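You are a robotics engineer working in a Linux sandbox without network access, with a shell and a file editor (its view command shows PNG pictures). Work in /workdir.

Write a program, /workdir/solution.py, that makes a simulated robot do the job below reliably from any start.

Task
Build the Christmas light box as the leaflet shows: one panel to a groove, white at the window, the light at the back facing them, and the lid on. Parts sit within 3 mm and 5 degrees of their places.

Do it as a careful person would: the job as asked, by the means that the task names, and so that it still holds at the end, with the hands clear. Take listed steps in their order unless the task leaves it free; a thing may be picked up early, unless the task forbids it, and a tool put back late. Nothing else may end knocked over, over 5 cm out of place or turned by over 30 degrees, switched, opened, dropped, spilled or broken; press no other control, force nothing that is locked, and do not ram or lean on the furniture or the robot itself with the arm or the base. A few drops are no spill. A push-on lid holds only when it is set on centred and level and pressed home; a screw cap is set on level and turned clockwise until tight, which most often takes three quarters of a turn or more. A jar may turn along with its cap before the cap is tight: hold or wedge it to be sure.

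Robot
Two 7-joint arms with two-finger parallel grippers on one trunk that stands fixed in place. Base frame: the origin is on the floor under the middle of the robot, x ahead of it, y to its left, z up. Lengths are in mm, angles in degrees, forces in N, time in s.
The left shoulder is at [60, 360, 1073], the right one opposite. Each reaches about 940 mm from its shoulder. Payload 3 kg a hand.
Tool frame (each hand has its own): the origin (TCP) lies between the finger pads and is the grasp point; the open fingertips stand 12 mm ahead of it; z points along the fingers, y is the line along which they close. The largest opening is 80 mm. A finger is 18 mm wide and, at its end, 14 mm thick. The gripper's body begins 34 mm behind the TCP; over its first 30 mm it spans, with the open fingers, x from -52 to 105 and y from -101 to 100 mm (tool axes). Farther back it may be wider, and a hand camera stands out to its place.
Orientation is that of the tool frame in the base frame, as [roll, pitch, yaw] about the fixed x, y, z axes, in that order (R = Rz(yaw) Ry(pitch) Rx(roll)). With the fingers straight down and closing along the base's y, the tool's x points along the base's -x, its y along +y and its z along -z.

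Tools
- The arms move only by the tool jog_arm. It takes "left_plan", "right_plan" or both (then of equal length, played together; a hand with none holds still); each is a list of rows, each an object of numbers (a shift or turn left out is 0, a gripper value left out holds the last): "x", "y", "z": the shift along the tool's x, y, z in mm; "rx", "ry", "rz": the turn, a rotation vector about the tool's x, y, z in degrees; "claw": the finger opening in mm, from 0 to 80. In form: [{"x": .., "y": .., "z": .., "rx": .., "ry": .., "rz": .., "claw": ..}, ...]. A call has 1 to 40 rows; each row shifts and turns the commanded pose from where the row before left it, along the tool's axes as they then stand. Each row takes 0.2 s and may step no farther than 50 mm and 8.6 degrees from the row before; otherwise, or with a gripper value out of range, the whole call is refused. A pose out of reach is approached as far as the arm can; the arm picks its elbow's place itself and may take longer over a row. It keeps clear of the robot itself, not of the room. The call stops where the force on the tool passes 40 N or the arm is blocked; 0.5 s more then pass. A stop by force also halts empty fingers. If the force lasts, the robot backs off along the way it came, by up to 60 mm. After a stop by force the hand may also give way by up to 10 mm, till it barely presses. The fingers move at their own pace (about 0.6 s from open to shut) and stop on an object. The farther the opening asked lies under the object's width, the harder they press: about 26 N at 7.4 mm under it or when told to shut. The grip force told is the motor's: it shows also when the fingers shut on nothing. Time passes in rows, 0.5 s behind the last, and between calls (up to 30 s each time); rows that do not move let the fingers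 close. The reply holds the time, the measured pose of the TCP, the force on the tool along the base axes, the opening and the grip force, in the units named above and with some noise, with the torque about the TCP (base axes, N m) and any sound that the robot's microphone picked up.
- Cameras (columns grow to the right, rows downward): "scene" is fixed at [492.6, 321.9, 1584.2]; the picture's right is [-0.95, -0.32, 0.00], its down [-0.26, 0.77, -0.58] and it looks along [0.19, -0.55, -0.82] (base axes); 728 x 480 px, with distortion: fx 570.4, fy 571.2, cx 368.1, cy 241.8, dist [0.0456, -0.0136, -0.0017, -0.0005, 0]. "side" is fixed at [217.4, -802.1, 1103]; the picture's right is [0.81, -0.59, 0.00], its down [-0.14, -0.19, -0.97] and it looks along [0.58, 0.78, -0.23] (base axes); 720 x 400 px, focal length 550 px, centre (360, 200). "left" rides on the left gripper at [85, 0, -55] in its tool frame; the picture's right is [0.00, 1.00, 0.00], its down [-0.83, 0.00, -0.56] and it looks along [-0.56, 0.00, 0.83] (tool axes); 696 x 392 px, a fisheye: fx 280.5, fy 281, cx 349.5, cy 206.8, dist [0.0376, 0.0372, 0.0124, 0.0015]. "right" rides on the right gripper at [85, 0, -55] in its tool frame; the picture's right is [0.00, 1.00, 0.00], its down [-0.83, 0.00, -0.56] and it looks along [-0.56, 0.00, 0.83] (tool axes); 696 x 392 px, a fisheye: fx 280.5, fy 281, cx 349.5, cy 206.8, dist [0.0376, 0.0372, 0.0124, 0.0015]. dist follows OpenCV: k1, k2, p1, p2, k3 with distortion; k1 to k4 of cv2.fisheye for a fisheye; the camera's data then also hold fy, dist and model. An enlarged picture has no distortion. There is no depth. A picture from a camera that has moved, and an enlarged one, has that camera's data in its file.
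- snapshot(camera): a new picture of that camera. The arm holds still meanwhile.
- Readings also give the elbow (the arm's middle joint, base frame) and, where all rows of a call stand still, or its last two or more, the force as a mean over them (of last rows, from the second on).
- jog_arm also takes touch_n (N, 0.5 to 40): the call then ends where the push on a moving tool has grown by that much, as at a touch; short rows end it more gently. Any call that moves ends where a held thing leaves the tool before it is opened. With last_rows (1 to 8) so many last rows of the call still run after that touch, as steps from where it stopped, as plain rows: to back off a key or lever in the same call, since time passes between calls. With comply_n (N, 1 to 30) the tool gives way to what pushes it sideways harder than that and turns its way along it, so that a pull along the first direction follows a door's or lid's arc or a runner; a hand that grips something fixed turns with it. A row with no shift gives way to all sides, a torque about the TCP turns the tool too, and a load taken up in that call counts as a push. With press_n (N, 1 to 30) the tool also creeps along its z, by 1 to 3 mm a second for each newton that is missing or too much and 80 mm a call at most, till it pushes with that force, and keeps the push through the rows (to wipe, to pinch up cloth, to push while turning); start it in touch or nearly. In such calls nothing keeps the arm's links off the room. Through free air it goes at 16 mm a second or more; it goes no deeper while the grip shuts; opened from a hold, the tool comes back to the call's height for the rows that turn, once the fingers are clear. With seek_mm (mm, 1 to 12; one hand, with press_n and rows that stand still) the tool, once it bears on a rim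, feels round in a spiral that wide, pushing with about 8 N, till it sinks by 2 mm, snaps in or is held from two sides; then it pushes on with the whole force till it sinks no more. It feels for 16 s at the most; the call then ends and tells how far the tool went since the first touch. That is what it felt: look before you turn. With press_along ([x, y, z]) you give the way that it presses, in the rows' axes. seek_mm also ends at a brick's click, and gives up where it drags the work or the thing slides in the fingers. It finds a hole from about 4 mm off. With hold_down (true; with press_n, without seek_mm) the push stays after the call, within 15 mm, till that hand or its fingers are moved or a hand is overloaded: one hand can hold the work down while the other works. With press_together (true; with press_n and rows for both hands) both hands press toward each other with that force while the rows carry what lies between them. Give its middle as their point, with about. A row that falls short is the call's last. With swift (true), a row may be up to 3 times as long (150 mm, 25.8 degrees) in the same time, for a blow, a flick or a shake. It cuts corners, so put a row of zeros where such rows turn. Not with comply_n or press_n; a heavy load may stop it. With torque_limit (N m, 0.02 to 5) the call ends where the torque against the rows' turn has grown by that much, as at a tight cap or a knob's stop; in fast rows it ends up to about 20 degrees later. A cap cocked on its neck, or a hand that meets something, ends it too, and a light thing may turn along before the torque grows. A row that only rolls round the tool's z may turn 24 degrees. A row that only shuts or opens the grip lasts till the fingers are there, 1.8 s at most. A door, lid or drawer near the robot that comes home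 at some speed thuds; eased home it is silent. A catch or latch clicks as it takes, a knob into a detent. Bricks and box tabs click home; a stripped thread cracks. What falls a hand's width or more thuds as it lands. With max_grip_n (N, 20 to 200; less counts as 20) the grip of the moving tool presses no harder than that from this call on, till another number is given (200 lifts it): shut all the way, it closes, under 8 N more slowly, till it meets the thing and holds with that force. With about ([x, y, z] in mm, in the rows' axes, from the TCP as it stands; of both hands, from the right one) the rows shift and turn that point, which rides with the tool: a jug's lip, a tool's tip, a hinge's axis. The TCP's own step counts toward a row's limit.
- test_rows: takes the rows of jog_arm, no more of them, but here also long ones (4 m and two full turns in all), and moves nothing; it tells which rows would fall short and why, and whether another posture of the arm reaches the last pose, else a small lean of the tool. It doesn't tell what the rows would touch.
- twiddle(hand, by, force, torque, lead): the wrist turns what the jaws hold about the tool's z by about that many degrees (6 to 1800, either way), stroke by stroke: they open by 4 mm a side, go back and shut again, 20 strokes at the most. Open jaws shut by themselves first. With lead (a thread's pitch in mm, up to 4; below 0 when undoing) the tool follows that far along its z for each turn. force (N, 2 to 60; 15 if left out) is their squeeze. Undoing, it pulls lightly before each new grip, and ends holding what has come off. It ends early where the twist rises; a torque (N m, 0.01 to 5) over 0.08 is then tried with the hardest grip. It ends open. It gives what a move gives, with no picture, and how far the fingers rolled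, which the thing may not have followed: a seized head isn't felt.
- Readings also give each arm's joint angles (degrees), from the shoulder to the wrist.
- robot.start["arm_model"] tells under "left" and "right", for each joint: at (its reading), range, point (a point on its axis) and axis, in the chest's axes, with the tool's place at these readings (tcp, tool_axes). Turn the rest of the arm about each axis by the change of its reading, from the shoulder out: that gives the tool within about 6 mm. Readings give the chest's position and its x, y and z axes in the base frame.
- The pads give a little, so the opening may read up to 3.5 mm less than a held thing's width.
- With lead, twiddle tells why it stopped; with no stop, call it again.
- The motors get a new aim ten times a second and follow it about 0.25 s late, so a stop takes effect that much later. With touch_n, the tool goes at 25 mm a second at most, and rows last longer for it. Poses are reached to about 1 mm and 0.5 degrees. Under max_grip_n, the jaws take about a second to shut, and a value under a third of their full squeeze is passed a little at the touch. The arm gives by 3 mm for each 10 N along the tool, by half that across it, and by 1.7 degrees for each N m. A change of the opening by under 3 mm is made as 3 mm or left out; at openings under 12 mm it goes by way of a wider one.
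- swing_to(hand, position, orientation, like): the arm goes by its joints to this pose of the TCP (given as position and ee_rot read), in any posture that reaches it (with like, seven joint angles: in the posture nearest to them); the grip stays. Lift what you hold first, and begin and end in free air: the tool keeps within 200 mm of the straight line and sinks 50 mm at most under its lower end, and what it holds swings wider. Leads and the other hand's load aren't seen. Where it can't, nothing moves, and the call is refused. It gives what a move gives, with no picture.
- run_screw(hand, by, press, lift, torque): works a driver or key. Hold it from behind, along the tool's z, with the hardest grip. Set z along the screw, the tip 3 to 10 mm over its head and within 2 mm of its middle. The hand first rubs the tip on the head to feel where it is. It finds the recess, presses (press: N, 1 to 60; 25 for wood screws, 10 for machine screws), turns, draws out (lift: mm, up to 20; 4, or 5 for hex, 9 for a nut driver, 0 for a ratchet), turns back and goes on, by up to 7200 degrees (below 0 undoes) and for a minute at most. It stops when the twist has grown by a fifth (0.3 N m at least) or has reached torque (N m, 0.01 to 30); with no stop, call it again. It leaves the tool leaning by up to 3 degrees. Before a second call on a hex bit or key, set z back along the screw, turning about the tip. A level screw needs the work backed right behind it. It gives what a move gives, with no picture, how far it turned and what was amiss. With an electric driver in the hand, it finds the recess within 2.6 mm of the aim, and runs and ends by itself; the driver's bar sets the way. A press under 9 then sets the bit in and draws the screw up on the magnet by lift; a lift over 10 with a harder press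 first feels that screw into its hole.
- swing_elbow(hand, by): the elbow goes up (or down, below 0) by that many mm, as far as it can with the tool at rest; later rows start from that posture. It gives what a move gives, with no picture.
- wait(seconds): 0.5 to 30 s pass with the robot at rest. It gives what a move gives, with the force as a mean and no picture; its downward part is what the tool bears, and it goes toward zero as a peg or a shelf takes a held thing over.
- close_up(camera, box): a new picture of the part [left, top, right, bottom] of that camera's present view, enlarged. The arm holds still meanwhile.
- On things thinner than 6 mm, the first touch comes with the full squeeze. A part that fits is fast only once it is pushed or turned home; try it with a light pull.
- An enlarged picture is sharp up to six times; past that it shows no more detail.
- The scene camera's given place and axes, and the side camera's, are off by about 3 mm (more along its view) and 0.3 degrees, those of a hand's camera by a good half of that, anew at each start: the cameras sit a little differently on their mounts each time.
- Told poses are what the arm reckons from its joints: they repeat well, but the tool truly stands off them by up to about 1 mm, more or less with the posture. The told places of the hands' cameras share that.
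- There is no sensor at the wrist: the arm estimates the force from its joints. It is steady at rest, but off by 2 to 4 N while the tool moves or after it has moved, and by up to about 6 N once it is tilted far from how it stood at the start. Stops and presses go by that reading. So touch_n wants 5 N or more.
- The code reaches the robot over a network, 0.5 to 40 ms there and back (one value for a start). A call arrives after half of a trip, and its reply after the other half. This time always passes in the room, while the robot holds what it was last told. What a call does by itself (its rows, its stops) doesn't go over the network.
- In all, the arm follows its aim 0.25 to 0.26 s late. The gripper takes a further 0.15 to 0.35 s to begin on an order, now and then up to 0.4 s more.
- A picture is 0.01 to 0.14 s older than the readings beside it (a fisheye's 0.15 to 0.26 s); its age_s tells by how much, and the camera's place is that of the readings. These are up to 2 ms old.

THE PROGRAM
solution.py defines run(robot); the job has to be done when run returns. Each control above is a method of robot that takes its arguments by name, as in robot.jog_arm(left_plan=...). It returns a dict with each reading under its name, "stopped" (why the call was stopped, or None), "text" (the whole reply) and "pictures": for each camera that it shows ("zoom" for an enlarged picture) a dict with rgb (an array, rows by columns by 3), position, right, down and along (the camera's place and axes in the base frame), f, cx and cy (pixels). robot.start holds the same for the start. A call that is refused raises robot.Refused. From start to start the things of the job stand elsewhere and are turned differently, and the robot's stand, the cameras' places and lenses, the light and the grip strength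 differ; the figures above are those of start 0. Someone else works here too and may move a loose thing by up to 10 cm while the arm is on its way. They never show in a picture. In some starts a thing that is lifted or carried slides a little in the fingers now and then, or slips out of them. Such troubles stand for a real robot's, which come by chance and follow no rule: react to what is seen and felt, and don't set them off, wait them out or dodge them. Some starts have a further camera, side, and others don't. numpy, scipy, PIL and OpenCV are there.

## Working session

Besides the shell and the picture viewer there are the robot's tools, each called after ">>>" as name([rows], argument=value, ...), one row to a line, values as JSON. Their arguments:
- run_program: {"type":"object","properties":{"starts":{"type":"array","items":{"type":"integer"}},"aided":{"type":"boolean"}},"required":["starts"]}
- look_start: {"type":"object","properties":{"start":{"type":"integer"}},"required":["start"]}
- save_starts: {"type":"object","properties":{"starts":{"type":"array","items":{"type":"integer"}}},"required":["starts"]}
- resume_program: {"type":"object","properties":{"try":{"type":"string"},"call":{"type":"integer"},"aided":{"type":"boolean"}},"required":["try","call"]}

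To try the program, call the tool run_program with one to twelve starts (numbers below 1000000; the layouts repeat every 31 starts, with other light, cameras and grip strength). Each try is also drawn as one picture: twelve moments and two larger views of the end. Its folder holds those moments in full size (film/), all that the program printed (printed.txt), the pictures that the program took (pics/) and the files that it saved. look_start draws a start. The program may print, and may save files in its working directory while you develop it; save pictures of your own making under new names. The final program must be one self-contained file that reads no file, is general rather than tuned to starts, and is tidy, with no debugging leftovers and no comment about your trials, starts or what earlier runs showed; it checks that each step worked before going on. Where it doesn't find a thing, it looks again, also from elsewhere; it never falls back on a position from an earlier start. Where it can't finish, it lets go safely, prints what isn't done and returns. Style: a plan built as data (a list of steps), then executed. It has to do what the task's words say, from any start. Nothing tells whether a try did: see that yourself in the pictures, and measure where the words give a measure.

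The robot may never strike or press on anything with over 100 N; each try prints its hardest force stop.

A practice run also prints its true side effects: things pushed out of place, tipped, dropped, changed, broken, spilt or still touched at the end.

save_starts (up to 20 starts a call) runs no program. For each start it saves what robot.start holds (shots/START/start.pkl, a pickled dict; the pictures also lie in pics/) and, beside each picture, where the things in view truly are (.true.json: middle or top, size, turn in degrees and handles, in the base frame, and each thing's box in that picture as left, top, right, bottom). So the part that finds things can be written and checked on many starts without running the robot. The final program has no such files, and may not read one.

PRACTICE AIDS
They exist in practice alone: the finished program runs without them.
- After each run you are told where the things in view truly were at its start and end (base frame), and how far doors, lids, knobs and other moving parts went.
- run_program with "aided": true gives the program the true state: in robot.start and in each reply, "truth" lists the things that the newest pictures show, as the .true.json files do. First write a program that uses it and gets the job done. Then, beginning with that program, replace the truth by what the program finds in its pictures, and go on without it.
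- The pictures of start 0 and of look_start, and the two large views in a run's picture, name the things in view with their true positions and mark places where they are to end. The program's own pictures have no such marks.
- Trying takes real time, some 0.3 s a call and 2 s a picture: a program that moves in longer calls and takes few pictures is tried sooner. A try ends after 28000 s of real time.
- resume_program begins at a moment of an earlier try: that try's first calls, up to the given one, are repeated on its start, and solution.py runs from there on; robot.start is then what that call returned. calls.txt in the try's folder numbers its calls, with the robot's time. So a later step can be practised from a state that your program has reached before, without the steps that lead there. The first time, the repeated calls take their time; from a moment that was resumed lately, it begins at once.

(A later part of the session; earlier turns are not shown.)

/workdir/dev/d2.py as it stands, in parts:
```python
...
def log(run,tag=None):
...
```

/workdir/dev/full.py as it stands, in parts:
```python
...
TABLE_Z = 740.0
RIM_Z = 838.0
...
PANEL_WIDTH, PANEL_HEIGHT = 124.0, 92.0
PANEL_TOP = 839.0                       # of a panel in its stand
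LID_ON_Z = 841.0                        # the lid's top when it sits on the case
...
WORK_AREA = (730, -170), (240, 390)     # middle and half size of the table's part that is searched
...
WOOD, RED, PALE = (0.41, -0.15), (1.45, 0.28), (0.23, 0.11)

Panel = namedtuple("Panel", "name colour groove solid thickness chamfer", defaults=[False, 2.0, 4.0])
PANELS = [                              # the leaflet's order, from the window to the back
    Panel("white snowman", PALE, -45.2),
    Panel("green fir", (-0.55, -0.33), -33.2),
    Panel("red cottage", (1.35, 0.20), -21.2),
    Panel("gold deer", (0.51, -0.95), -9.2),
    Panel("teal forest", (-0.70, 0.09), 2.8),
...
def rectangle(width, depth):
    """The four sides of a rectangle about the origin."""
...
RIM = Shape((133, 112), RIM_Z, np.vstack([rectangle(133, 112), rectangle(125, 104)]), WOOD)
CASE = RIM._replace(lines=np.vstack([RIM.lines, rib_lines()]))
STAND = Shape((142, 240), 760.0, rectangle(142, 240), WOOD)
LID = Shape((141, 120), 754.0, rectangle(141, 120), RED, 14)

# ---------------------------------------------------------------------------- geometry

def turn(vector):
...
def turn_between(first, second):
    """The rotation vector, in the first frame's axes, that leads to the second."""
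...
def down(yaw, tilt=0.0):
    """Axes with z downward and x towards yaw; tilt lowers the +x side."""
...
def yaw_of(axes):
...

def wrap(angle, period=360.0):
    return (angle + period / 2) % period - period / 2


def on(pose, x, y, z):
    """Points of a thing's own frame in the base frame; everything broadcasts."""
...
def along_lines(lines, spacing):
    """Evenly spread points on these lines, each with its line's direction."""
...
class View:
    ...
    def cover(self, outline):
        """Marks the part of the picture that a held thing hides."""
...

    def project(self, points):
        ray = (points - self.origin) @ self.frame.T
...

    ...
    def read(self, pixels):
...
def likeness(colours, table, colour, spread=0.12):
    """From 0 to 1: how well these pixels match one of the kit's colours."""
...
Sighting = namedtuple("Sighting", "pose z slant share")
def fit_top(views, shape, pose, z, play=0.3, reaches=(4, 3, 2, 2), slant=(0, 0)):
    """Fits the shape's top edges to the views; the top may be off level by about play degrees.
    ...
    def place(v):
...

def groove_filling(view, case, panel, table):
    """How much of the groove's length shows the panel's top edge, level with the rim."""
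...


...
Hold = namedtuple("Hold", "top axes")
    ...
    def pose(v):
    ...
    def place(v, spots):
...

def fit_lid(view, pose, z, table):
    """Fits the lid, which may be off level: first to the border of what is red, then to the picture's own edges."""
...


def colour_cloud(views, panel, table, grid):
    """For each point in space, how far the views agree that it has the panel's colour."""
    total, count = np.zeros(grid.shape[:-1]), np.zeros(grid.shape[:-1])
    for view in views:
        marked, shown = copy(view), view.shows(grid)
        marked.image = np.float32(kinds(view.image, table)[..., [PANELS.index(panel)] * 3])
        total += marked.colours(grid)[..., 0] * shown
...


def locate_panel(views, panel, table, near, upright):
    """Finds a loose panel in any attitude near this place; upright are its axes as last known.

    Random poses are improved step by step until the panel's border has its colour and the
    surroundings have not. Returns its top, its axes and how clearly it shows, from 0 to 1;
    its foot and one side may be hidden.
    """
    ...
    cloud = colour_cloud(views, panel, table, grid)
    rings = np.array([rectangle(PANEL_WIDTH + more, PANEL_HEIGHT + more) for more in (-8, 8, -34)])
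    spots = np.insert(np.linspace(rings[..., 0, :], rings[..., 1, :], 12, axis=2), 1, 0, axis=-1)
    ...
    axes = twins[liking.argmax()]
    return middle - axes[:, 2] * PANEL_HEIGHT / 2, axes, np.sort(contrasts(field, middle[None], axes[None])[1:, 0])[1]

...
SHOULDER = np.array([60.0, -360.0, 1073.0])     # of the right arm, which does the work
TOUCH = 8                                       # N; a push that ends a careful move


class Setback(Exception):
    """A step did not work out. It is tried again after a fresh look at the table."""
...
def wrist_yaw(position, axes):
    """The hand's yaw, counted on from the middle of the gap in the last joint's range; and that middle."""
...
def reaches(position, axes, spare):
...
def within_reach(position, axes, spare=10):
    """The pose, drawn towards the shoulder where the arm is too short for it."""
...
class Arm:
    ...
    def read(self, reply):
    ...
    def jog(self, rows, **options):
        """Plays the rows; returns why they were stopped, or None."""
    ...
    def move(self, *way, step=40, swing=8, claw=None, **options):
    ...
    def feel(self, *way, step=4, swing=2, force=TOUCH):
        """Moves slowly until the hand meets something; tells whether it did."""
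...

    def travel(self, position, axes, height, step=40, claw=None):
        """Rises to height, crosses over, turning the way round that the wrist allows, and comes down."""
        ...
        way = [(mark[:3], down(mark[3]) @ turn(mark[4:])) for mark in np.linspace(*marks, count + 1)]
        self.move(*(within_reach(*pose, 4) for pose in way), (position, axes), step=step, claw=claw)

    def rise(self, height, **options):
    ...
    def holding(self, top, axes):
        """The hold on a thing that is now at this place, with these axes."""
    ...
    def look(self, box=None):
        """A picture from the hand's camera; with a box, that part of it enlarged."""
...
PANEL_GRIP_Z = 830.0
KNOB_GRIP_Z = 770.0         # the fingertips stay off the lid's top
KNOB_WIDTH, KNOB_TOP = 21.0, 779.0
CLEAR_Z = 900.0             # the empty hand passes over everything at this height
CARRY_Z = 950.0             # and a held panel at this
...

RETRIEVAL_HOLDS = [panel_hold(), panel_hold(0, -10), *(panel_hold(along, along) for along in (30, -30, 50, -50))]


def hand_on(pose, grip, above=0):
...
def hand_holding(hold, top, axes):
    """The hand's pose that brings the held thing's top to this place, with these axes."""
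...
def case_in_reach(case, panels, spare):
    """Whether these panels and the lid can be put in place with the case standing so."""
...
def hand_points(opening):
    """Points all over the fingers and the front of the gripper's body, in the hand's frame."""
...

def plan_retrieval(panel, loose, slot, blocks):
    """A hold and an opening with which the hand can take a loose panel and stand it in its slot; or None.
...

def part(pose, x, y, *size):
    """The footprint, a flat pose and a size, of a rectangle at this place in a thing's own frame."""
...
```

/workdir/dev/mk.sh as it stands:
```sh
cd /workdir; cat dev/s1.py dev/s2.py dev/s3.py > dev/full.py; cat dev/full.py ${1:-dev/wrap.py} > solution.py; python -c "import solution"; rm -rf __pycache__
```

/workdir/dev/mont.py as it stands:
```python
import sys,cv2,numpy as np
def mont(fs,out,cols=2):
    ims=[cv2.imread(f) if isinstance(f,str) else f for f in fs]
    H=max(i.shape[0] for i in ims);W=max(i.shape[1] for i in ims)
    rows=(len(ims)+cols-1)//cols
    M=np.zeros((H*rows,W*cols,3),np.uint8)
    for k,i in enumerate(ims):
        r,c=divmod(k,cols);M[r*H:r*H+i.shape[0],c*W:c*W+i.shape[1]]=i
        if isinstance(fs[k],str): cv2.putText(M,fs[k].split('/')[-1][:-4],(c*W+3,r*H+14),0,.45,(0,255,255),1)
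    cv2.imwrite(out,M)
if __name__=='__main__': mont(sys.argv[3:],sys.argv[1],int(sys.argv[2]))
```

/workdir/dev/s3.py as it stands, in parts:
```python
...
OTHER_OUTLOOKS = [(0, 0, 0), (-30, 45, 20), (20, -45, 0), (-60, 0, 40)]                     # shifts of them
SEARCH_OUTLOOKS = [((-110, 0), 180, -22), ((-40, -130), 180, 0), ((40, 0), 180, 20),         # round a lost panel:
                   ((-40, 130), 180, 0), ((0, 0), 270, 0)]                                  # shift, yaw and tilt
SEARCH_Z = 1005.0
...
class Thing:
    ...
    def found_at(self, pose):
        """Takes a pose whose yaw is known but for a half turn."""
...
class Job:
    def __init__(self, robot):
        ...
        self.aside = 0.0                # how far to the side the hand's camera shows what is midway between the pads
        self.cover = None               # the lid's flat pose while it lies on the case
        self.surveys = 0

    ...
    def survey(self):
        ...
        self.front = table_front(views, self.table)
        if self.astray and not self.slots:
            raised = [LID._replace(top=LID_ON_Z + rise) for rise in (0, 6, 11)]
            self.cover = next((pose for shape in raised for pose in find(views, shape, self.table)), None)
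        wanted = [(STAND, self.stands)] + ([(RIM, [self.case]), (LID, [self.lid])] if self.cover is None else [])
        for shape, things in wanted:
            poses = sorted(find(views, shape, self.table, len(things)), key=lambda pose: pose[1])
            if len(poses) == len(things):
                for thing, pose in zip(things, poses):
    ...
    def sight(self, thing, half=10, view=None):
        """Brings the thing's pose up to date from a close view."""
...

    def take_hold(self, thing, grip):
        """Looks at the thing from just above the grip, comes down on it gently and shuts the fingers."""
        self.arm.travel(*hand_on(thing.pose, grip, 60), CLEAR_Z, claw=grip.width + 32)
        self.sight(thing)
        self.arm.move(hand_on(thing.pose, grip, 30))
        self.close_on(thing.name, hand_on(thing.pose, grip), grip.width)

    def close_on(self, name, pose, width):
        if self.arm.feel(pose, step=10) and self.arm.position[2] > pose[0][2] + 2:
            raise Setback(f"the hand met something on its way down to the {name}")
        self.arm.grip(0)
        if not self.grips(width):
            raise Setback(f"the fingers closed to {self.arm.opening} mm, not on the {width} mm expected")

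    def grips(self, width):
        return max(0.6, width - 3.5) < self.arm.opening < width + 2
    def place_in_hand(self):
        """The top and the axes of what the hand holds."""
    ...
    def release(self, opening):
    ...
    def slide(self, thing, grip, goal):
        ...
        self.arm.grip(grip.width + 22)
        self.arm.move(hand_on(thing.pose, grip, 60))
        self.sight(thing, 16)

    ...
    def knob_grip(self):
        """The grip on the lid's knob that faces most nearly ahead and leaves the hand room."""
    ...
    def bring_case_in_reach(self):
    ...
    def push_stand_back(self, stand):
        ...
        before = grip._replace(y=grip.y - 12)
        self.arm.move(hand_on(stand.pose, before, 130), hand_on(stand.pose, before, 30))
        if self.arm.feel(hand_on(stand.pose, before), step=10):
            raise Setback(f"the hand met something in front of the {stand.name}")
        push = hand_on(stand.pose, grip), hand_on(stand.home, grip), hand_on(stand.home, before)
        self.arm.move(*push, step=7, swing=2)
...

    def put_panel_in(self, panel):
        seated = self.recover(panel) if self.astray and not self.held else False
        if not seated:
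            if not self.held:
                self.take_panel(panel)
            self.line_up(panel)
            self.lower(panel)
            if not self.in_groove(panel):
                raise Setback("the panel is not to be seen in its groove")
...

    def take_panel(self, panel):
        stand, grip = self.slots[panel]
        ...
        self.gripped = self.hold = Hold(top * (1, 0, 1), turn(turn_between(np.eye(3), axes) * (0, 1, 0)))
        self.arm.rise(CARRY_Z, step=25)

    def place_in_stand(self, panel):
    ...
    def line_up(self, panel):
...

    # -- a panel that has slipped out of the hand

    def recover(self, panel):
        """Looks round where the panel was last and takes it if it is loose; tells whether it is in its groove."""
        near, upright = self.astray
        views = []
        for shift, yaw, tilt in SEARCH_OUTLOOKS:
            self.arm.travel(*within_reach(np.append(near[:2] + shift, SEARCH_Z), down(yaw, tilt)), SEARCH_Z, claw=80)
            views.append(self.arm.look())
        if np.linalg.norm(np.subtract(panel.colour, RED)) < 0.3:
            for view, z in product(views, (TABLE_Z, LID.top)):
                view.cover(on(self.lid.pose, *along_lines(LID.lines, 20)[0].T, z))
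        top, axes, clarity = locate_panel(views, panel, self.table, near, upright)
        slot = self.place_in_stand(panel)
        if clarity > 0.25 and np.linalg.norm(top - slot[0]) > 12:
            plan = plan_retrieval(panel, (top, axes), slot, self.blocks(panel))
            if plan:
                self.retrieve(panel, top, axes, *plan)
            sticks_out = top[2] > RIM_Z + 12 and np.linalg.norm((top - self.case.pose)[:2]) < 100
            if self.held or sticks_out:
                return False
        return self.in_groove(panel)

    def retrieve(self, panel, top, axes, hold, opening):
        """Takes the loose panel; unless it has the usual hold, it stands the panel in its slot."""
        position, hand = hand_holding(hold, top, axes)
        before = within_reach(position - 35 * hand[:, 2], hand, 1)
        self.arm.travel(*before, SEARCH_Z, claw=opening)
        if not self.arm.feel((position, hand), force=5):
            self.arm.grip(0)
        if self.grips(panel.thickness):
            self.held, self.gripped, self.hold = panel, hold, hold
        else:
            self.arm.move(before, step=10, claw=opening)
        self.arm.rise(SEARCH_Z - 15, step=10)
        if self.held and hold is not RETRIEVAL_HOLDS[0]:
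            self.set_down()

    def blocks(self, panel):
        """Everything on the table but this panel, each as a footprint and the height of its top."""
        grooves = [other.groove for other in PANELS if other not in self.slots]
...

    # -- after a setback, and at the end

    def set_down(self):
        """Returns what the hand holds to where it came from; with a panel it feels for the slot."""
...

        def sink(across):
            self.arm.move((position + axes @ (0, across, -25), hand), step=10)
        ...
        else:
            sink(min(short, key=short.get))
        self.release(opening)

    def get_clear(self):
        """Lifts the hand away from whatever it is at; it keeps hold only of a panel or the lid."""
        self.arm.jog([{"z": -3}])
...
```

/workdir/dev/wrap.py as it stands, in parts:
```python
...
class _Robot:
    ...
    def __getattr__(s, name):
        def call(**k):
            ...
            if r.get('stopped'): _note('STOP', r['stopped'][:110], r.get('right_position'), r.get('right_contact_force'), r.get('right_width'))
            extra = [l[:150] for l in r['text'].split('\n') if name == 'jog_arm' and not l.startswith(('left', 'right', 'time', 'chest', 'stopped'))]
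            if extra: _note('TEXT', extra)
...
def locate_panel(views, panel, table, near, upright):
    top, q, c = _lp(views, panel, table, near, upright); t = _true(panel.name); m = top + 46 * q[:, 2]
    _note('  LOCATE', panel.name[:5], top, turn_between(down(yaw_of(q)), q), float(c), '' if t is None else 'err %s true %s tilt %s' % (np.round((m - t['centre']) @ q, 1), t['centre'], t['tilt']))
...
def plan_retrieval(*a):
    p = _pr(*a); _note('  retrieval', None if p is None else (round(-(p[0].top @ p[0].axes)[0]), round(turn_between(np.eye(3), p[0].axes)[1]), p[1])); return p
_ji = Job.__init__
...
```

```bash
cd /workdir; cat dev/inject.py | head -50; echo ------; cat dev/drop.py | head -50; cat > dev/t39.py <<'E'
import sys;sys.path.insert(0,'/workdir/dev')
from d2 import *
L=log('030_start422');c=[e for e in L if e['tag']=='locate'][1]['call']
A=[e['file'] for e in L if e['tag']=='look' and c-9<=e['call']<=c]
mont([cv2.imread(f)[20:330,170:530] for f in A[:4]],'/workdir/w/a.png',4)
E
python dev/t39.py
```

```text
# ---- practice: emulate slips by opening the fingers in mid-carry
_I = dict(done=set(), rng=None, mode=None)
_jog = Arm.jog
def _jog2(self, rows, **options):
    job = _S['job']
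    if _I['rng'] is None: _I['rng'] = np.random.default_rng(int(abs(self.robot.start['left_position'][0] * 10 + self.robot.start['right_position'][1] * 70)))
    rng, held = _I['rng'], job.held
    if held and _I['mode'] and held.name not in _I['done']:
        _I['done'].add(held.name)
        n = len(rows) - 1
        k = n if rng.random() < (0.35 if held is job.lid else 0.55) else int(round(n * rng.uniform(0.7, 1)))
        if held is job.lid or rng.random() < _P:
            _jog(self, rows[:k] + [{'x': 0}], **options)
            w = KNOB_WIDTH if held is job.lid else held.thickness
            _jog(self, [{'claw': w + 10}] + [{'x': 0}] * 3); _note('INJECT', held.name, k, n, self.position)
            return 'injected slip'
    return _jog(self, rows, **options)
Arm.jog = _jog2
_tr = Arm.travel
def _tr2(self, position, axes, height, step=40, claw=None):
    _I['mode'] = step == 30
    try: return _tr(self, position, axes, height, step, claw)
    finally: _I['mode'] = None
Arm.travel = _tr2
_P = 0.6
------

# ---- practice: let go of panels on the way and record where they land
def _drop_run(robot):
    job = Job(robot); arm = job.arm
    rng = np.random.default_rng(int(abs(robot.start['left_position'][0] * 10 + robot.start['right_position'][1] * 70)))
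    def state(panel):
        t = _true(panel.name); return np.array(t['centre']), t.get('tilt'), t.get('yaw')
    job.park_left_hand(); job.find_parts(); job.bring_case_in_reach()
    for stand in job.stands: job.bring_stand_in_reach(stand)
    for panel in PANELS:
        try:
            for mode in ['high', 'high', rng.choice(['carry', 'case', 'high'])]:
                stand, grip = job.slots[panel]
                job.take_hold(stand, grip)
                top, axes = arm.holding(on(stand.pose, 0, grip.y, PANEL_TOP), down(stand.pose[2]))
                job.hold = Hold(top * (1, 0, 1), turn(turn_between(np.eye(3), axes) * (0, 1, 0)))
                if mode == 'high':
                    arm.rise(rng.uniform(900, 950), step=25)
                else:
                    arm.rise(CARRY_Z, step=25)
                    p, q = job.over_groove(panel, INSET, 18, ROLL); f = rng.uniform(0.1, 0.9) if mode == 'carry' else 1
                    p = arm.position + f * (p - arm.position); p[2] = CARRY_Z
                    y0, y1 = wrist_yaw(arm.position, arm.axes)[0], wrist_yaw(p, q)[0]
                    arm.travel(*within_reach(p, down(y0 + f * (y1 - y0), 10 + 4 * f), 3), CARRY_Z, step=30)
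                at, q = arm.position.copy(), arm.axes @ job.hold.axes
                arm.jog([{'claw': panel.thickness + 12}, {'x': 0}, {'x': 0}, {'x': 0}])
                arm.travel(*within_reach(np.append(at[:2], 1040), down(180)), 1000, claw=80); arm.look()
                c, tilt, yaw = state(panel); back = np.linalg.norm(c - on(stand.pose, 0, grip.y, 793)) < 7
                _note('DROP', panel.name, mode, at, 'BACK' if back else 'MISS', c, tilt, yaw)
                if not back: break
            if back:
                job.put_panel_in(panel); continue
            first = _S['n']
            for dx, dy, dz, yw, tl in [(-110, 0, 1010, 180, -22), (40, 0, 1010, 180, 20), (-40, -130, 1010, 180, 0), (-40, 130, 1010, 180, 0), (0, 0, 960, 180, 0), (0, 0, 980, 270, 0)]:
                arm.travel(*within_reach(np.array([c[0] + dx, c[1] + dy, dz]), down(yw, tl)), 1000); arm.look()
            _log('fallen', arm, name=panel.name, first=first, at=at, q=q, table=job.table, mode=str(mode),
                 stands=[s.pose for s in job.stands], case=job.case.pose, lid=job.lid.pose, front=job.front)
            del job.slots[panel]
            if np.linalg.norm(c[:2] - job.case.pose[:2]) < 90 and c[2] > 800: break
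        except Setback as s:
            _note('gave up', panel.name); job.held = None; job.slots.pop(panel, None)
            arm.jog([{'claw': 30}]); arm.rise(1000)
_run = _drop_run
```

View /workdir/w/a.png

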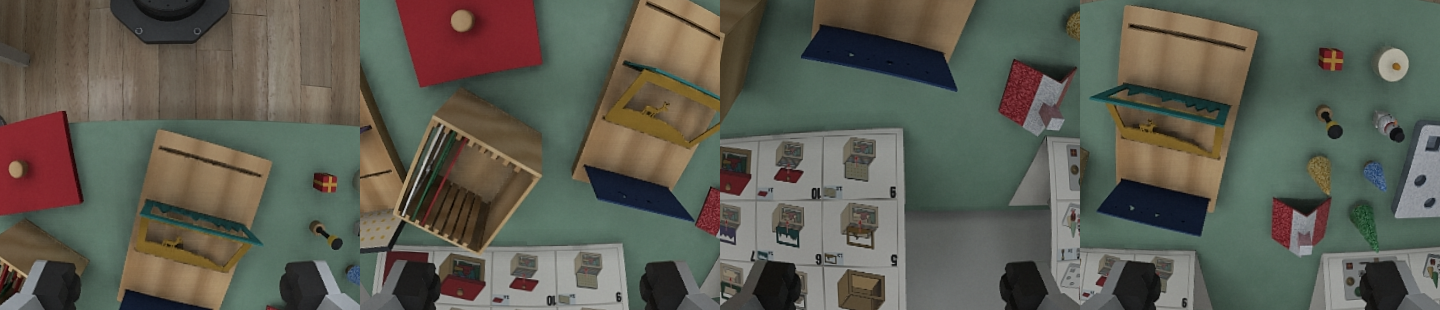

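```bash
cd /workdir; cp dev/full.py dev/full_v3.py; python - <<'E'
def sub(s,a,b,n=1):
    assert s.count(a)==n,(a,s.count(a));return s.replace(a,b)
def cut(s,a,b,new):
    i=s.index(a);j=s.index(b,i);return s[:i]+new+s[j:]
s=open('dev/s1.py').read()
s=sub(s,'''Panel = namedtuple("Panel", "name colour groove solid thickness chamfer", defaults=[False, 2.0, 4.0])''',
'''Panel = namedtuple("Panel", "name colour groove solid thickness chamfer size",
                   defaults=[False, 2.0, 4.0, (PANEL_WIDTH, PANEL_HEIGHT)])''')
s=sub(s,'''RED, 14)
''','''RED, 14)
LID_AS_PANEL = Panel("lid", RED, None, True, size=LID.size)
''')
s=sub(s,'''    def project(self, points):''','''    def relative_to(self, origin, axes):
        """The same view with all places told in another frame."""
        view = copy(self)
        view.origin, view.position = (self.origin - origin) @ axes, (self.position - origin) @ axes
        view.frame, view.axes = self.frame @ axes, axes.T @ self.axes
        return view

    def project(self, points):''')
s=cut(s,"def fit_lid(","def colour_cloud",'''def fit_lid(view, top, axes, table):
    """Fits the lid near this top and these axes: first to the border of what is red, then to the picture's own edges.

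    Returns its top, its axes and the share of the edges that fit.
    """
    frame = axes @ down(0)
    view = view.relative_to(top, frame)
    red = copy(view)
    red.image = np.dstack([cv2.GaussianBlur(np.float32(100 * likeness(view.image, table, RED)), (0, 0), 1.5)] * 3)
    starts = [Sighting(np.zeros(3), 0, (0, 0), 0)]
    starts += [fit_top([red], LID, np.zeros(3), z, 2, (24, 16, 8, 4)) for z in (-8, -4, 0, 5)]
    lid = max((fit_top([view], LID, start.pose, start.z, 2, (3, 2, 2), start.slant) for start in starts),
              key=lambda sighting: sighting.share)
    turned = turn([0, 0, lid.pose[2]]) @ turn([lid.slant[1], -lid.slant[0], 0])
    return top + frame @ on(lid.pose, 0, 0, lid.z), frame @ turned @ down(0), lid.share


''')
s=sub(s,'''    total, count = np.zeros(grid.shape[:-1]), np.zeros(grid.shape[:-1])
''','''    kind = np.argmin([np.linalg.norm(np.subtract(known.colour, panel.colour)) for known in PANELS])
    total, count = np.zeros(grid.shape[:-1]), np.zeros(grid.shape[:-1])
''')
s=sub(s,"[..., [PANELS.index(panel)] * 3]","[..., [kind] * 3]")
s=sub(s,"Returns its top, its axes and how clearly it shows, from 0 to 1;\n    its foot","Returns its middle, its axes and how clearly it shows, from 0 to 1;\n    its foot")
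s=sub(s,"rectangle(PANEL_WIDTH + more, PANEL_HEIGHT + more)","rectangle(*np.add(panel.size, more))")
s=sub(s,"return middle - axes[:, 2] * PANEL_HEIGHT / 2, axes, np.sort(","return middle, axes, np.sort(")
open('dev/s1.py','w').write(s)

s=open('dev/s2.py').read()
s=sub(s,'''a push that ends a careful move
''','''a push that ends a careful move
LOW_Z = 890.0                                   # below this the hand comes down by feel
''')
s=sub(s,'''    def travel(self''','''    def approach(self, *way):
        """Moves slowly to a place where nothing should be in the way."""
        if self.feel(*way, step=10) and (way[-1][0] - self.position) @ self.axes[:, 2] > 2:
            raise Setback("the hand met something on its way down")

    def travel(self''')
s=sub(s,'''        self.move(*(within_reach(*pose, 4) for pose in way), (position, axes), step=step, claw=claw)
''','''        above = np.append(position[:2], max(position[2], LOW_Z))
        self.move(*(within_reach(*pose, 4) for pose in way), (above, axes), step=step, claw=claw)
        if position[2] < LOW_Z:
            self.approach((position, axes))
''')
s=sub(s,'''for along in (30, -30, 50, -50))]
''','''for along in (30, -30, 50, -50))]
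KNOB_HOLDS = [Hold(np.array([0, 0, KNOB_GRIP_Z + 2 - LID.top]), turn([0, 0, spin])) for spin in range(0, 360, 15)]
''')
s=cut(s,"def plan_retrieval","def part(",'''def plan_retrieval(holds, width, places, blocks):
    """The first of these holds, with an opening, that the hand can have on a thing in all these places; or None.

    A place is the thing's top and axes. The hand keeps off the blocks, each a footprint and
    the height of its top.
    """
    def free(position, axes, opening):
        points = position + hand_points(opening) @ axes.T
        hits = [(np.abs((points - (*pose[:2], 0)) @ down(pose[2]))[:, :2] < np.add(size, 4) / 2).all(1)
                & (points[:, 2] < height + 2) for (pose, size), height in blocks]
        return axes[2, 2] < -0.3 and reaches(position, axes, 4) and not np.any(hits)

    for room, hold in product((26, 12), holds):
        if all(free(*hand_holding(hold, *place), width + room) for place in places):
            return hold, width + room
    return None


''')
open('dev/s2.py','w').write(s)

s=open('dev/s3.py').read()
s=sub(s,"# round a lost panel:","# round a lost part:")
s=sub(s,"        self.cover = None               # the lid's flat pose while it lies on the case\n","")
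s=cut(s,"        if self.astray and not self.slots:\n            raised","        for shape, things in wanted",'''        wanted = [(STAND, self.stands)]
        if self.slots or not self.astray:       # a stray lid may lie anyhow, and on the case
            wanted += [(RIM, [self.case]), (LID, [self.lid])]
''')
s=cut(s,"    def take_hold(","    def grips(",'''    def take_hold(self, thing, grip):
        """Looks at the thing from above the grip, comes down on it gently and shuts the fingers."""
        self.arm.travel(*hand_on(thing.pose, grip._replace(z=LOW_Z)), CLEAR_Z, claw=grip.width + 32)
        self.sight(thing)
        self.arm.approach(hand_on(thing.pose, grip, 30), hand_on(thing.pose, grip))
        self.close_on(grip.width)

    def close_on(self, width):
        self.arm.grip(0)
        if not self.grips(width):
            raise Setback(f"the fingers closed to {self.arm.opening} mm, not on the {width} mm expected")

''')
s=sub(s,'''        self.arm.move(hand_on(thing.pose, grip, 60))
        self.sight(thing, 16)''','''        self.arm.rise(LOW_Z)
        self.sight(thing, 16)''')
s=cut(s,"        self.arm.move(hand_on(stand.pose, before, 130), hand_on(stand.pose, before, 30))","        push = hand_on",'''        self.arm.travel(*hand_on(stand.pose, before), CLEAR_Z)
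''')
s=cut(s,"    def put_panel_in(","            self.line_up(panel)",'''    def put_panel_in(self, panel):
        if self.held not in (None, panel):
            self.set_down()
        seated = self.recover(panel) if self.astray and not self.held else False
        if not seated:
            if not self.held:
                self.take_panel(panel, CARRY_Z)
''')
s=sub(s,"def take_panel(self, panel):","def take_panel(self, panel, height):")
s=sub(s,"self.arm.rise(CARRY_Z, step=25)","self.arm.rise(height, step=25)")
s=cut(s,"    # -- a panel that has slipped","    def retrieve(",'''    # -- a panel that has slipped out of the hand

    def look_round(self, place):
        views = []
        for shift, yaw, tilt in SEARCH_OUTLOOKS:
            self.arm.travel(*within_reach(np.append(place[:2] + shift, SEARCH_Z), down(yaw, tilt)), SEARCH_Z, claw=80)
            views.append(self.arm.look())
        return views

    def recover(self, panel):
        """Looks round where the panel was last and takes it if it is loose; tells whether it is in its groove."""
        near, upright = self.astray
        views = self.look_round(near)
        if np.linalg.norm(np.subtract(panel.colour, RED)) < 0.3:
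            for view, z in product(views, (TABLE_Z, LID.top)):
                view.cover(on(self.lid.pose, *along_lines(LID.lines, 20)[0].T, z))
        middle, axes, clarity = locate_panel(views, panel, self.table, near, upright)
        top, foot = middle + np.outer((-0.5, 0.5), axes[:, 2]) * PANEL_HEIGHT
        slot, prop = self.place_in_stand(panel), self.leaned_on(panel, top, foot)
        if prop:
            self.push_upright(panel, prop)
            return False
        if clarity > 0.25 and np.linalg.norm(top - slot[0]) > 12:
            plan = plan_retrieval(RETRIEVAL_HOLDS, panel.thickness, [(top, axes), slot], self.blocks(panel))
            if plan:
                self.retrieve(panel, top, axes, *plan)
            sticks_out = top[2] > RIM_Z + 12 and np.linalg.norm((top - self.case.pose)[:2]) < 100
            if self.held or sticks_out:
                return False
        return self.in_groove(panel)

    def leaned_on(self, panel, top, foot):
        """The neighbour against which the panel leans, its foot still at its own slot; or None."""
        stand, grip = self.slots[panel]
        if np.linalg.norm(foot - on(stand.pose, 0, grip.y, STAND.top)) > 20:
            return None
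        return next((other for other in self.slots
                     if other != panel and np.linalg.norm(top + (0, 0, 20) - self.place_in_stand(other)[0]) < 22), None)

    def push_upright(self, panel, prop):
        """Lifts the neighbour a little and pushes the leaning panel up with it, until that sinks into its slot."""
        height = PANEL_GRIP_Z + 32
        self.take_panel(prop, height)
        way = self.place_in_stand(panel)[0] - self.place_in_stand(prop)[0]
        way *= 1 - (7 + (panel.thickness + prop.thickness) / 2) / np.linalg.norm(way)
        self.arm.feel((self.arm.position + way, self.arm.axes))
        self.set_down(height)

''')
s=cut(s,"    def blocks(self","    # -- after a setback",'''    def blocks(self, loose):
        """Everything on the table but this panel or the lid, each as a footprint and the height of its top."""
        grooves = [other.groove for other in PANELS if other not in self.slots]
        lid = [(self.lid.footprint, LID.top), (part(self.lid.pose, 0, 0, KNOB_WIDTH, KNOB_WIDTH), KNOB_TOP)]
        return [(part((*WORK_AREA[0], 0), 0, 0, 2000, 2000), TABLE_Z),
                *([] if loose is self.lid else lid),
                *((stand.footprint, STAND.top) for stand in self.stands),
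                *((part(self.case.pose, x, 0, 10, CASE.size[1]), RIM_Z) for x in (-61.5, 61.5)),
                *((part(self.case.pose, 0, y, CASE.size[0], 4), RIM_Z) for y in (-54, 54, *grooves)),
                *((part(stand.pose, 0, grip.y, PANEL_WIDTH, grip.width), PANEL_TOP)
                  for other, (stand, grip) in self.slots.items() if other != loose)]

    # -- the lid

    def put_lid_on(self):
        if not (self.astray and self.recover_lid()):
            self.bring_lid()
        self.arm.jog([{"z": 1.2}] * 4 + [{"z": -1.2}] * 5)      # presses it home and eases off
        self.release(KNOB_WIDTH + 8)
        self.arm.rise(930, claw=KNOB_WIDTH + 32)
        if not self.sits(*self.sight_lid(*self.astray)):
            raise Setback("the lid does not sit on the case")

    def bring_lid(self):
        """Takes the lid from the table and lowers it over the rim."""
        if not case_in_reach(self.case.pose, [], 2):
            self.bring_case_in_reach()
        grip = self.knob_grip()
        yaw = 200 + wrap(self.case.pose[2] + grip.yaw - 200, 180)       # of the hand when it holds the lid on the case
        self.arm.travel(*within_reach(on(self.case.pose, 0, 0, 925), down(yaw)), CLEAR_Z, claw=KNOB_WIDTH + 32)
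        self.sight(self.case)
        self.arm.approach((on(self.case.pose, 0, 0, 872), self.arm.axes))
        self.sight(self.case, 4)     # from where the lid will be seen, so that the camera's errors cancel
        flat = down(self.case.pose[2] + 180 * round((yaw - grip.yaw - self.case.pose[2]) / 180))

        def over_case(height):
            return hand_holding(self.hold, on(self.case.pose, 0, 0, self.case.z + LID_ON_Z - RIM_Z + height), flat)

        self.take_hold(self.lid, grip)
        self.held, self.hold = self.lid, self.arm.holding(on(self.lid.pose, 0, 0, self.lid.z), down(self.lid.pose[2]))
        self.arm.rise(LOW_Z, step=20)
        self.hold = self.arm.holding(*self.sight_lid(*self.place_in_hand()))
        self.arm.travel(*over_case(22), LOW_Z, step=30)
        self.hold = self.arm.holding(*self.sight_lid(*self.place_in_hand()))
        self.arm.move(over_case(16), step=4, swing=2)
        if not self.arm.feel(over_case(-13), step=1.5) or self.arm.position[2] > over_case(3)[0][2]:
            raise Setback("the lid did not come down over the rim")

    def sight_lid(self, top, axes):
        """Measures the top and the axes of the lid, which are about these."""
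        top, axes, share = fit_lid(self.arm.look(), top, axes, self.table)
        if share < 0.6:
            raise Setback("the lid is not to be seen where it should be")
        return top, axes

    def sits(self, top, axes):
        return abs(top[2] - self.case.z - LID_ON_Z + RIM_Z) < 3.5 and tilt_of(axes) < 2.5

    def recover_lid(self):
        """Looks for the lid that has left the hand, and tells whether it sits on the case.

        If it does, the hand takes its knob there. If not, it ends flat on the table.
        """
        near, level = self.astray
        views = self.look_round(near)
        top, axes, clarity = locate_panel(views, LID_AS_PANEL, self.table, near, level @ turn([90, 0, 0]))
        axes = axes @ turn([-90, 0, 0])
        if clarity < 0.25:
            raise Setback("the lid is not to be seen")
        holds = sorted(KNOB_HOLDS, key=lambda hold: (axes @ hold.axes.T)[0, 0])
        for yaw in self.lid.pose[2] + np.array([0, 180]):
            places = [(top, axes), (on(self.lid.pose, 0, 0, LID.top), down(yaw))]
            plan = plan_retrieval(holds, KNOB_WIDTH, places, self.blocks(self.lid))
            if plan:
                break
        else:
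            raise Setback("the hand has no room at the lid's knob")
        hold, opening = plan
        self.arm.travel(*within_reach(*hand_holding(hold, top - 80 * axes[:, 2], axes), 2), SEARCH_Z, claw=opening)
        top, axes = self.sight_lid(top, axes)
        if top[2] < LID.top + 8 and tilt_of(axes) < 2.5:
            self.lid.found_at((*top[:2], yaw_of(axes)))
            self.astray = None
            return False
        before = hand_holding(hold, top - 25 * axes[:, 2], axes)
        self.arm.approach(before, hand_holding(hold, top, axes))
        self.close_on(KNOB_WIDTH)
        self.held, self.hold, self.lid.pose[2] = self.lid, self.arm.holding(top, axes), yaw
        if self.sits(top, axes):
            return True
        self.arm.move(before, step=10)
        self.set_down()
        return False

''')
s=cut(s,"    def set_down(self","        def sink(",'''    def set_down(self, height=CARRY_Z):
        """Returns what the hand holds to where it came from; with a panel it feels for the slot."""
        if self.held is self.lid:
            top, axes, opening = on(self.lid.pose, 0, 0, LID.top), down(self.lid.pose[2]), KNOB_WIDTH + 8
        else:
            (top, axes), opening = self.place_in_stand(self.held), self.held.thickness + 32
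        position, hand = hand_holding(self.hold, top, axes)
        self.arm.travel(position + (0, 0, 25), hand, height, step=30)

''')
s=sub(s,'''            sink(min(short, key=short.get))
        self.release(opening)
''','''            sink(min(short, key=short.get))
        self.release(opening)
        if not self.slots:
            self.astray = None      # it was the lid
''')
open('dev/s3.py','w').write(s)
s=open('dev/s1.py').read()
s=sub(s,'''def wrap(angle''','''def tilt_of(axes):
    """How far z is off straight down."""
    return np.degrees(np.arctan2(np.hypot(*axes[:2, 2]), -axes[2, 2]))


def wrap(angle''')
open('dev/s1.py','w').write(s)

s=open('dev/wrap.py').read()
s=cut(s,"def fit_lid(","def groove_filling",'''def fit_lid(view, top, axes, table):
    t2, q, share = _fhl(view, top, axes, table); A = _S['arm']; T = _true('lid')
    _note('  heldlid', 'moved', (t2 - top) @ axes, turn_between(axes, q), float(share), 'tilt %.1f' % tilt_of(q), 'top', t2, '' if T is None else 'err %s tilt %s' % (np.round((t2 - 3 * q[:, 2] - T['centre']) @ q, 1), T['tilt']))
    _log('heldlid', A, top=top, q=axes, table=table); return t2, q, share
''')
s=sub(s,"t = _true(panel.name); m = top + 46 * q[:, 2]","t = _true(panel.name); m = top")
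s=sub(s,"None if p is None else (round(-(p[0].top @ p[0].axes)[0]), round(turn_between(np.eye(3), p[0].axes)[1]), p[1])","None if p is None else (p[0].top, turn_between(np.eye(3), p[0].axes), p[1])")
s=sub(s,"'chest', 'stopped')","'chest', 'stopped', 'stops so')")
open('dev/wrap.py','w').write(s)
E
sh dev/mk.sh; awk 'length>120' dev/full.py; cat > dev/t40.py <<'E'
import sys;sys.path.insert(0,'/workdir/dev')
from d2 import *
L=log('030_start403');T=[e for e in L if e['tag']=='heldlid'][0]
vs=[view(e) for e in L if e['tag']=='look' and 262<e['call']<276];print(len(vs))
t=time.time();near=np.array([785.5,-158,873]);level=down(-110)
top,axes,c=locate_panel(vs,LID_AS_PANEL,T['table'],near,level@turn([90,0,0]));axes=axes@turn([-90,0,0])
print(top,tilt_of(axes),axes[:,2]*100,yaw_of(axes),c,time.time()-t)
for v in vs:
    a,q,s=fit_lid(v,top,axes,T['table']);print((a-top)@axes,turn_between(axes,q),tilt_of(q),a-3*q[:,2],round(s,2))
E
python dev/t40.py
```

```text
6
[ 706.3 -149.3  798.5] 53.147414369246896 [ 74.1 -30.2 -60. ] -111.95054945104403 0.8348775839331685 3.4480667114257812
[-2.9  8.5 -0.2] [2.5 0.  0.8] 55.662248213630775 [ 700.3 -143.7  793.5] 0.97
[ 0.6  4.7 -2.6] [3.  0.6 0.6] 56.181325267250735 [ 699.3 -147.   797.9] 0.96
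[ 1.1  4.4 -1.7] [2.6 0.6 0.7] 55.76058216323868 [ 699.9 -147.9  797.7] 0.98
[ 1.9  4.9 -0.5] [2.4 0.3 0.8] 55.56694384646558 [ 700.3 -148.9  796.6] 0.9
[-0.   4.2 -3.5] [3.  0.5 0.5] 56.17564654419919 [ 699.1 -146.3  798.9] 0.96
[-3.5  8.5 -1.6] [2.6 0.2 0.8] 55.7838836648788 [ 699.4 -142.8  794.3] 0.94
```

```bash
cd /workdir; cat > dev/inject2.py <<'E'

# ---- practice: tip panels against a neighbour, let the lid fall on its way
_I = dict(done=set(), rng=None, lid=0); ATTEMPTS = 14
def _rng(robot):
    if _I['rng'] is None: _I['rng'] = np.random.default_rng(int(abs(robot.start['left_position'][0] * 10 + robot.start['right_position'][1] * 70)))
    return _I['rng']
_tp = Job.take_panel
def _tp2(self, panel, height):
    stand, grip = self.slots[panel]; rng = _rng(self.arm.robot)
    sides = [np.sign(g.y - grip.y) for s, g in self.slots.values() if s is stand and abs(abs(g.y - grip.y) - 66) < 5]
    if height < CARRY_Z or panel in _I['done'] or not sides or rng.random() > _TIP: return _tp(self, panel, height)
    _I['done'].add(panel); side = rng.choice(sides); _tp(self, panel, 848)
    axes = turn([0, 0, stand.pose[2]]) @ turn([-10 * side, 0, 0]) @ down(0)
    foot = on(stand.pose, rng.uniform(-3, 3), grip.y + side * rng.uniform(4, 7), 763)
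    self.arm.move(hand_holding(self.hold, foot - axes[:, 2] * PANEL_HEIGHT, axes), step=5, swing=3)
    self.arm.grip(40); self.arm.rise(900, step=10); self.arm.grip(0); _note('INJECT tip', panel.name, side)
    raise Setback('injected')
Job.take_panel = _tp2
_tr = Arm.travel
def _tr2(self, position, axes, height, step=40, claw=None):
    job = _S['job']; rng = _rng(self.robot)
    if job.held is job.lid and height == LOW_Z and _I['lid'] < _LIDS:
        _I['lid'] += 1; f = rng.uniform(0.15, 0.95)
        y0, y1 = wrist_yaw(self.position, self.axes)[0], wrist_yaw(position, axes)[0]
        p = self.position + f * (position - self.position); p[2] = LOW_Z
        _tr(self, p, down(y0 + f * (y1 - y0)), height, step); self.grip(45); self.jog([{'x': 0}] * 3); self.grip(0); _note('INJECT lid', f, self.position)
        raise Setback('injected')
    return _tr(self, position, axes, height, step, claw)
Arm.travel = _tr2
_TIP, _LIDS = 0.8, 4
E
cat dev/wrap.py dev/inject2.py > dev/wrap2.py; sh dev/mk.sh dev/wrap2.py
cat > dev/inj.sh <<'E'
for d in /workdir/runs/$1*; do echo "== ${d##*/} $(tail -1 $d/printed.txt | cut -c1-90)"; grep -h "INJECT\|LOCATE\|SETBACK\|STOP\|retrieval\|TEXT" $d/notes.txt | grep -v "SETBACK injected\|SETBACK stopped" | sed 's/  */ /g; s/stopped in row.*hand): //' | cut -c1-${2:-150}; done
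E
```

```text
(no output)
```

>>> run_program(starts=[403,422,440], aided=true)

```text
start 403: the program ran to its end; ended at 892 s after 549 calls; force stops 0; side effects: none; picture: runs/031_start403/film.png
truly, at the start (base frame, mm): light box case middle [819.0, -153.0, 789.0], turned -130.0 degrees; white snowman panel middle [617.0, 61.0, 793.0], turned -100.0 degrees; green fir panel middle [714.0, -337.0, 793.0], turned -86.0 degrees; red cottage panel middle [582.0, -347.0, 793.0], turned -86.0 degrees; gold deer panel middle [747.0, 38.0, 793.0], turned -100.0 degrees; teal forest panel middle [682.0, 49.0, 793.0], turned -100.0 degrees; purple mountain panel middle [648.0, -342.0, 793.0], turned -86.0 degrees; blue sky panel middle [812.0, 27.0, 793.0], turned -100.0 degrees; light panel middle [782.0, -333.0, 793.0], turned -86.0 degrees; red light box lid middle [631.0, -170.0, 757.0], turned -85.0 degrees; low wall middle [707.0, 675.0, 774.0], turned -90.0 degrees; slotted stand middle [683.0, -340.0, 750.0], turned -86.0 degrees; battery tea light middle [610.0, 300.0, 760.0], turned -90.0 degrees
truly, at the end (base frame, mm): light box case middle [818.0, -153.0, 789.0], turned -130.0 degrees; white snowman panel middle [784.0, -124.0, 791.0], turned -130.0 degrees; green fir panel middle [702.0, -337.0, 761.0], turned -84.0 degrees; red cottage panel middle [575.0, -347.0, 793.0], turned -86.0 degrees; gold deer panel middle [712.0, 27.0, 793.0], turned -99.0 degrees; teal forest panel middle [651.0, 38.0, 793.0], turned -99.0 degrees; purple mountain panel middle [653.0, -342.0, 806.0], turned -86.0 degrees; blue sky panel middle [778.0, 17.0, 793.0], turned -99.0 degrees; light panel middle [777.0, -334.0, 793.0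], turned -86.0 degrees; red light box lid middle [631.0, -170.0, 757.0], turned -85.0 degrees; slotted stand middle [677.0, -340.0, 750.0], turned -86.0 degrees; low wall middle [707.0, 675.0, 774.0], turned -90.0 degrees; battery tea light middle [610.0, 300.0, 760.0], turned -90.0 degrees
Setback while trying to put the white snowman panel in: injected.
Setback while trying to put the white snowman panel in: the hand met something on its way down.
Setback while trying to put the green fir panel in: injected.
Setback while trying to put the green fir panel in: the fingers closed to 0.0 mm, not on the 2.0 mm expected.
Setback while trying to put the green fir panel in: the fingers closed to 0.0 mm, not on the 2.0 mm expected.
Setback while trying to put the green fir panel in: the fingers closed to 0.0 mm, not on the 2.0 mm expected.
Setback while trying to put the green fir panel in: the fingers closed to 0.0 mm, not on the 2.0 mm expected.
Setback while trying to put the green fir panel in: the fingers closed to 0.0 mm, not on the 2.0 mm expected.
Setback while trying to put the green fir panel in: the fingers closed to 0.0 mm, not on the 2.0 mm expected.
Setback while trying to put the green fir panel in: the fingers closed to 0.0 mm, not on the 2.0 mm expected.
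Setback while trying to put the green fir panel in: the fingers closed to 0.0 mm, not on the 2.0 mm expected.
Setback while trying to put the green fir panel in: the fingers closed to 0.0 mm, not on the 2.0 mm expected.
Setback while trying to put the green fir panel in: the fingers closed to 0.0 mm, not on the 2.0 mm expected.
Setback while trying to put the green fir panel in: the fingers closed to 0.0 mm, not on the 2.0 mm expected.
Setback while trying to put the green fir panel in: the fingers closed to 0.0 mm, not on the 2.0 mm expected.
Setback while trying to put the green fir panel in: the fingers closed to 0.0 mm, not on the 2.0 mm expected.
Not done: put the green fir panel in; put the red cottage panel in; put the gold deer panel in; put the teal forest panel in; put the purple mountain panel in; put the blue sky panel in; put the light panel in; put the lid on.

start 422: the program ran to its end; ended at 746 s after 463 calls; force stops 0; side effects: none; picture: runs/031_start422/film.png
truly, at the start (base frame, mm): light box case middle [795.0, -160.0, 789.0], turned -29.0 degrees; white snowman panel middle [594.0, 79.0, 793.0], turned -105.0 degrees; green fir panel middle [793.0, -349.0, 793.0], turned -79.0 degrees; red cottage panel middle [663.0, -373.0, 793.0], turned -79.0 degrees; gold deer panel middle [722.0, 44.0, 793.0], turned -105.0 degrees; teal forest panel middle [658.0, 62.0, 793.0], turned -105.0 degrees; purple mountain panel middle [728.0, -361.0, 793.0], turned -79.0 degrees; blue sky panel middle [785.0, 27.0, 793.0], turned -105.0 degrees; light panel middle [860.0, -336.0, 793.0], turned -79.0 degrees; red light box lid middle [611.0, -164.0, 757.0], turned -81.0 degrees; tiny present middle [610.0, 230.0, 754.0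], turned -90.0 degrees; model lamp post middle [675.0, 230.0, 775.0], turned -90.0 degrees; slotted stand middle [692.0, 52.0, 750.0], turned -105.0 degrees; slotted stand middle [763.0, -354.0, 750.0], turned -79.0 degrees; battery tea light middle [610.0, 300.0, 760.0], turned -90.0 degrees; gold tree middle [745.0, 230.0, 777.0], turned -90.0 degrees
truly, at the end (base frame, mm): light box case middle [750.0, -166.0, 789.0], turned -34.0 degrees; white snowman panel middle [725.0, -203.0, 791.0], turned -34.0 degrees; green fir panel middle [836.0, -336.0, 805.0], turned -80.0 degrees; red cottage panel middle [639.0, -375.0, 793.0], turned -80.0 degrees; gold deer panel middle [708.0, 46.0, 793.0], turned -105.0 degrees; teal forest panel middle [645.0, 63.0, 793.0], turned -105.0 degrees; purple mountain panel middle [707.0, -363.0, 793.0], turned -80.0 degrees; blue sky panel middle [771.0, 30.0, 793.0], turned -105.0 degrees; light panel middle [843.0, -338.0, 793.0], turned -80.0 degrees; red light box lid middle [589.0, -164.0, 757.0], turned -81.0 degrees; slotted stand middle [740.0, -356.0, 750.0], turned -80.0 degrees; low wall middle [707.0, 675.0, 774.0], turned -90.0 degrees
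Setback while trying to put the green fir panel in: injected.
Setback while trying to put the green fir panel in: the fingers closed to 18.6 mm, not on the 10.0 mm expected.
Setback while trying to put the green fir panel in: the hand did not get to its place.
Setback while trying to put the green fir panel in: the fingers closed to 0.0 mm, not on the 2.0 mm expected.
Setback while trying to put the green fir panel in: the fingers closed to 0.0 mm, not on the 2.0 mm expected.
Setback while trying to put the green fir panel in: the fingers closed to 0.0 mm, not on the 2.0 mm expected.
Setback while trying to put the green fir panel in: the fingers closed to 0.0 mm, not on the 2.0 mm expected.
Setback while trying to put the green fir panel in: the fingers closed to 0.0 mm, not on the 2.0 mm expected.
Setback while trying to put the green fir panel in: the fingers closed to 0.0 mm, not on the 2.0 mm expected.
Setback while trying to put the green fir panel in: the fingers closed to 0.0 mm, not on the 2.0 mm expected.
Setback while trying to put the green fir panel in: the fingers closed to 0.0 mm, not on the 2.0 mm expected.
Setback while trying to put the green fir panel in: the fingers closed to 0.0 mm, not on the 2.0 mm expected.
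Setback while trying to put the green fir panel in: the fingers closed to 0.0 mm, not on the 2.0 mm expected.
Setback while trying to put the green fir panel in: the fingers closed to 0.0 mm, not on the 2.0 mm expected.
Not done: put the green fir panel in; put the red cottage panel in; put the gold deer panel in; put the teal forest panel in; put the purple mountain panel in; put the blue sky panel in; put the light panel in; put the lid on.

start 440: the program ran to its end; ended at 790 s after 453 calls; force stops 0; side effects: none; picture: runs/031_start440/film.png
truly, at the start (base frame, mm): light box case middle [801.0, -151.0, 789.0], turned 46.0 degrees; white snowman panel middle [613.0, 80.0, 793.0], turned -104.0 degrees; green fir panel middle [758.0, -368.0, 793.0], turned -97.0 degrees; red cottage panel middle [627.0, -353.0, 793.0], turned -97.0 degrees; gold deer panel middle [741.0, 48.0, 793.0], turned -104.0 degrees; teal forest panel middle [677.0, 64.0, 793.0], turned -104.0 degrees; purple mountain panel middle [692.0, -360.0, 793.0], turned -97.0 degrees; blue sky panel middle [805.0, 32.0, 793.0], turned -104.0 degrees; light panel middle [826.0, -376.0, 793.0], turned -97.0 degrees; red light box lid middle [619.0, -167.0, 757.0], turned 73.0 degrees; tiny present middle [610.0, 230.0, 754.0], turned -90.0 degrees; slotted stand middle [711.0, 56.0, 750.0], turned -104.0 degrees; model lamp post middle [675.0, 230.0, 775.0], turned -90.0 degrees; battery tea light middle [610.0, 300.0, 760.0], turned -90.0 degrees; gold tree middle [745.0, 230.0, 777.0], turned -90.0 degrees; snowman figure middle [680.0, 305.0, 770.0], turned -90.0 degrees
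truly, at the end (base frame, mm): light box case middle [753.0, -159.0, 789.0], turned 26.0 degrees; white snowman panel middle [772.0, -200.0, 791.0], turned 26.0 degrees; green fir panel middle [815.0, -380.0, 791.0], turned -95.0 degrees; red cottage panel middle [657.0, -364.0, 793.0], turned -95.0 degrees; gold deer panel middle [707.0, 44.0, 793.0], turned -104.0 degrees; teal forest panel middle [643.0, 60.0, 793.0], turned -104.0 degrees; purple mountain panel middle [723.0, -370.0, 793.0], turned -95.0 degrees; blue sky panel middle [771.0, 29.0, 793.0], turned -104.0 degrees; light panel middle [851.0, -383.0, 793.0], turned -95.0 degrees; red light box lid middle [593.0, -157.0, 757.0], turned 82.0 degrees; slotted stand middle [752.0, -373.0, 750.0], turned -95.0 degrees; low wall middle [707.0, 675.0, 774.0], turned -90.0 degrees
Setback while trying to put the green fir panel in: injected.
Setback while trying to put the green fir panel in: the fingers closed to 13.5 mm, not on the 10.0 mm expected.
Setback while trying to put the green fir panel in: the fingers closed to 15.1 mm, not on the 10.0 mm expected.
Setback while trying to put the green fir panel in: the fingers closed to 15.1 mm, not on the 10.0 mm expected.
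Setback while trying to put the green fir panel in: the fingers closed to 15.6 mm, not on the 10.0 mm expected.
Setback while trying to put the green fir panel in: the fingers closed to 14.3 mm, not on the 10.0 mm expected.
Setback while trying to put the green fir panel in: the fingers closed to 15.9 mm, not on the 10.0 mm expected.
Setback while trying to put the green fir panel in: the fingers closed to 15.6 mm, not on the 10.0 mm expected.
Setback while trying to put the green fir panel in: the fingers closed to 15.6 mm, not on the 10.0 mm expected.
Setback while trying to put the green fir panel in: the fingers closed to 18.7 mm, not on the 10.0 mm expected.
Setback while trying to put the green fir panel in: the fingers closed to 13.8 mm, not on the 10.0 mm expected.
Setback while trying to put the green fir panel in: the fingers closed to 14.3 mm, not on the 10.0 mm expected.
Setback while trying to put the green fir panel in: the fingers closed to 14.8 mm, not on the 10.0 mm expected.
Setback while trying to put the green fir panel in: the fingers closed to 15.3 mm, not on the 10.0 mm expected.
Not done: put the green fir panel in; put the red cottage panel in; put the gold deer panel in; put the teal forest panel in; put the purple mountain panel in; put the blue sky panel in; put the light panel in; put the lid on.
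```

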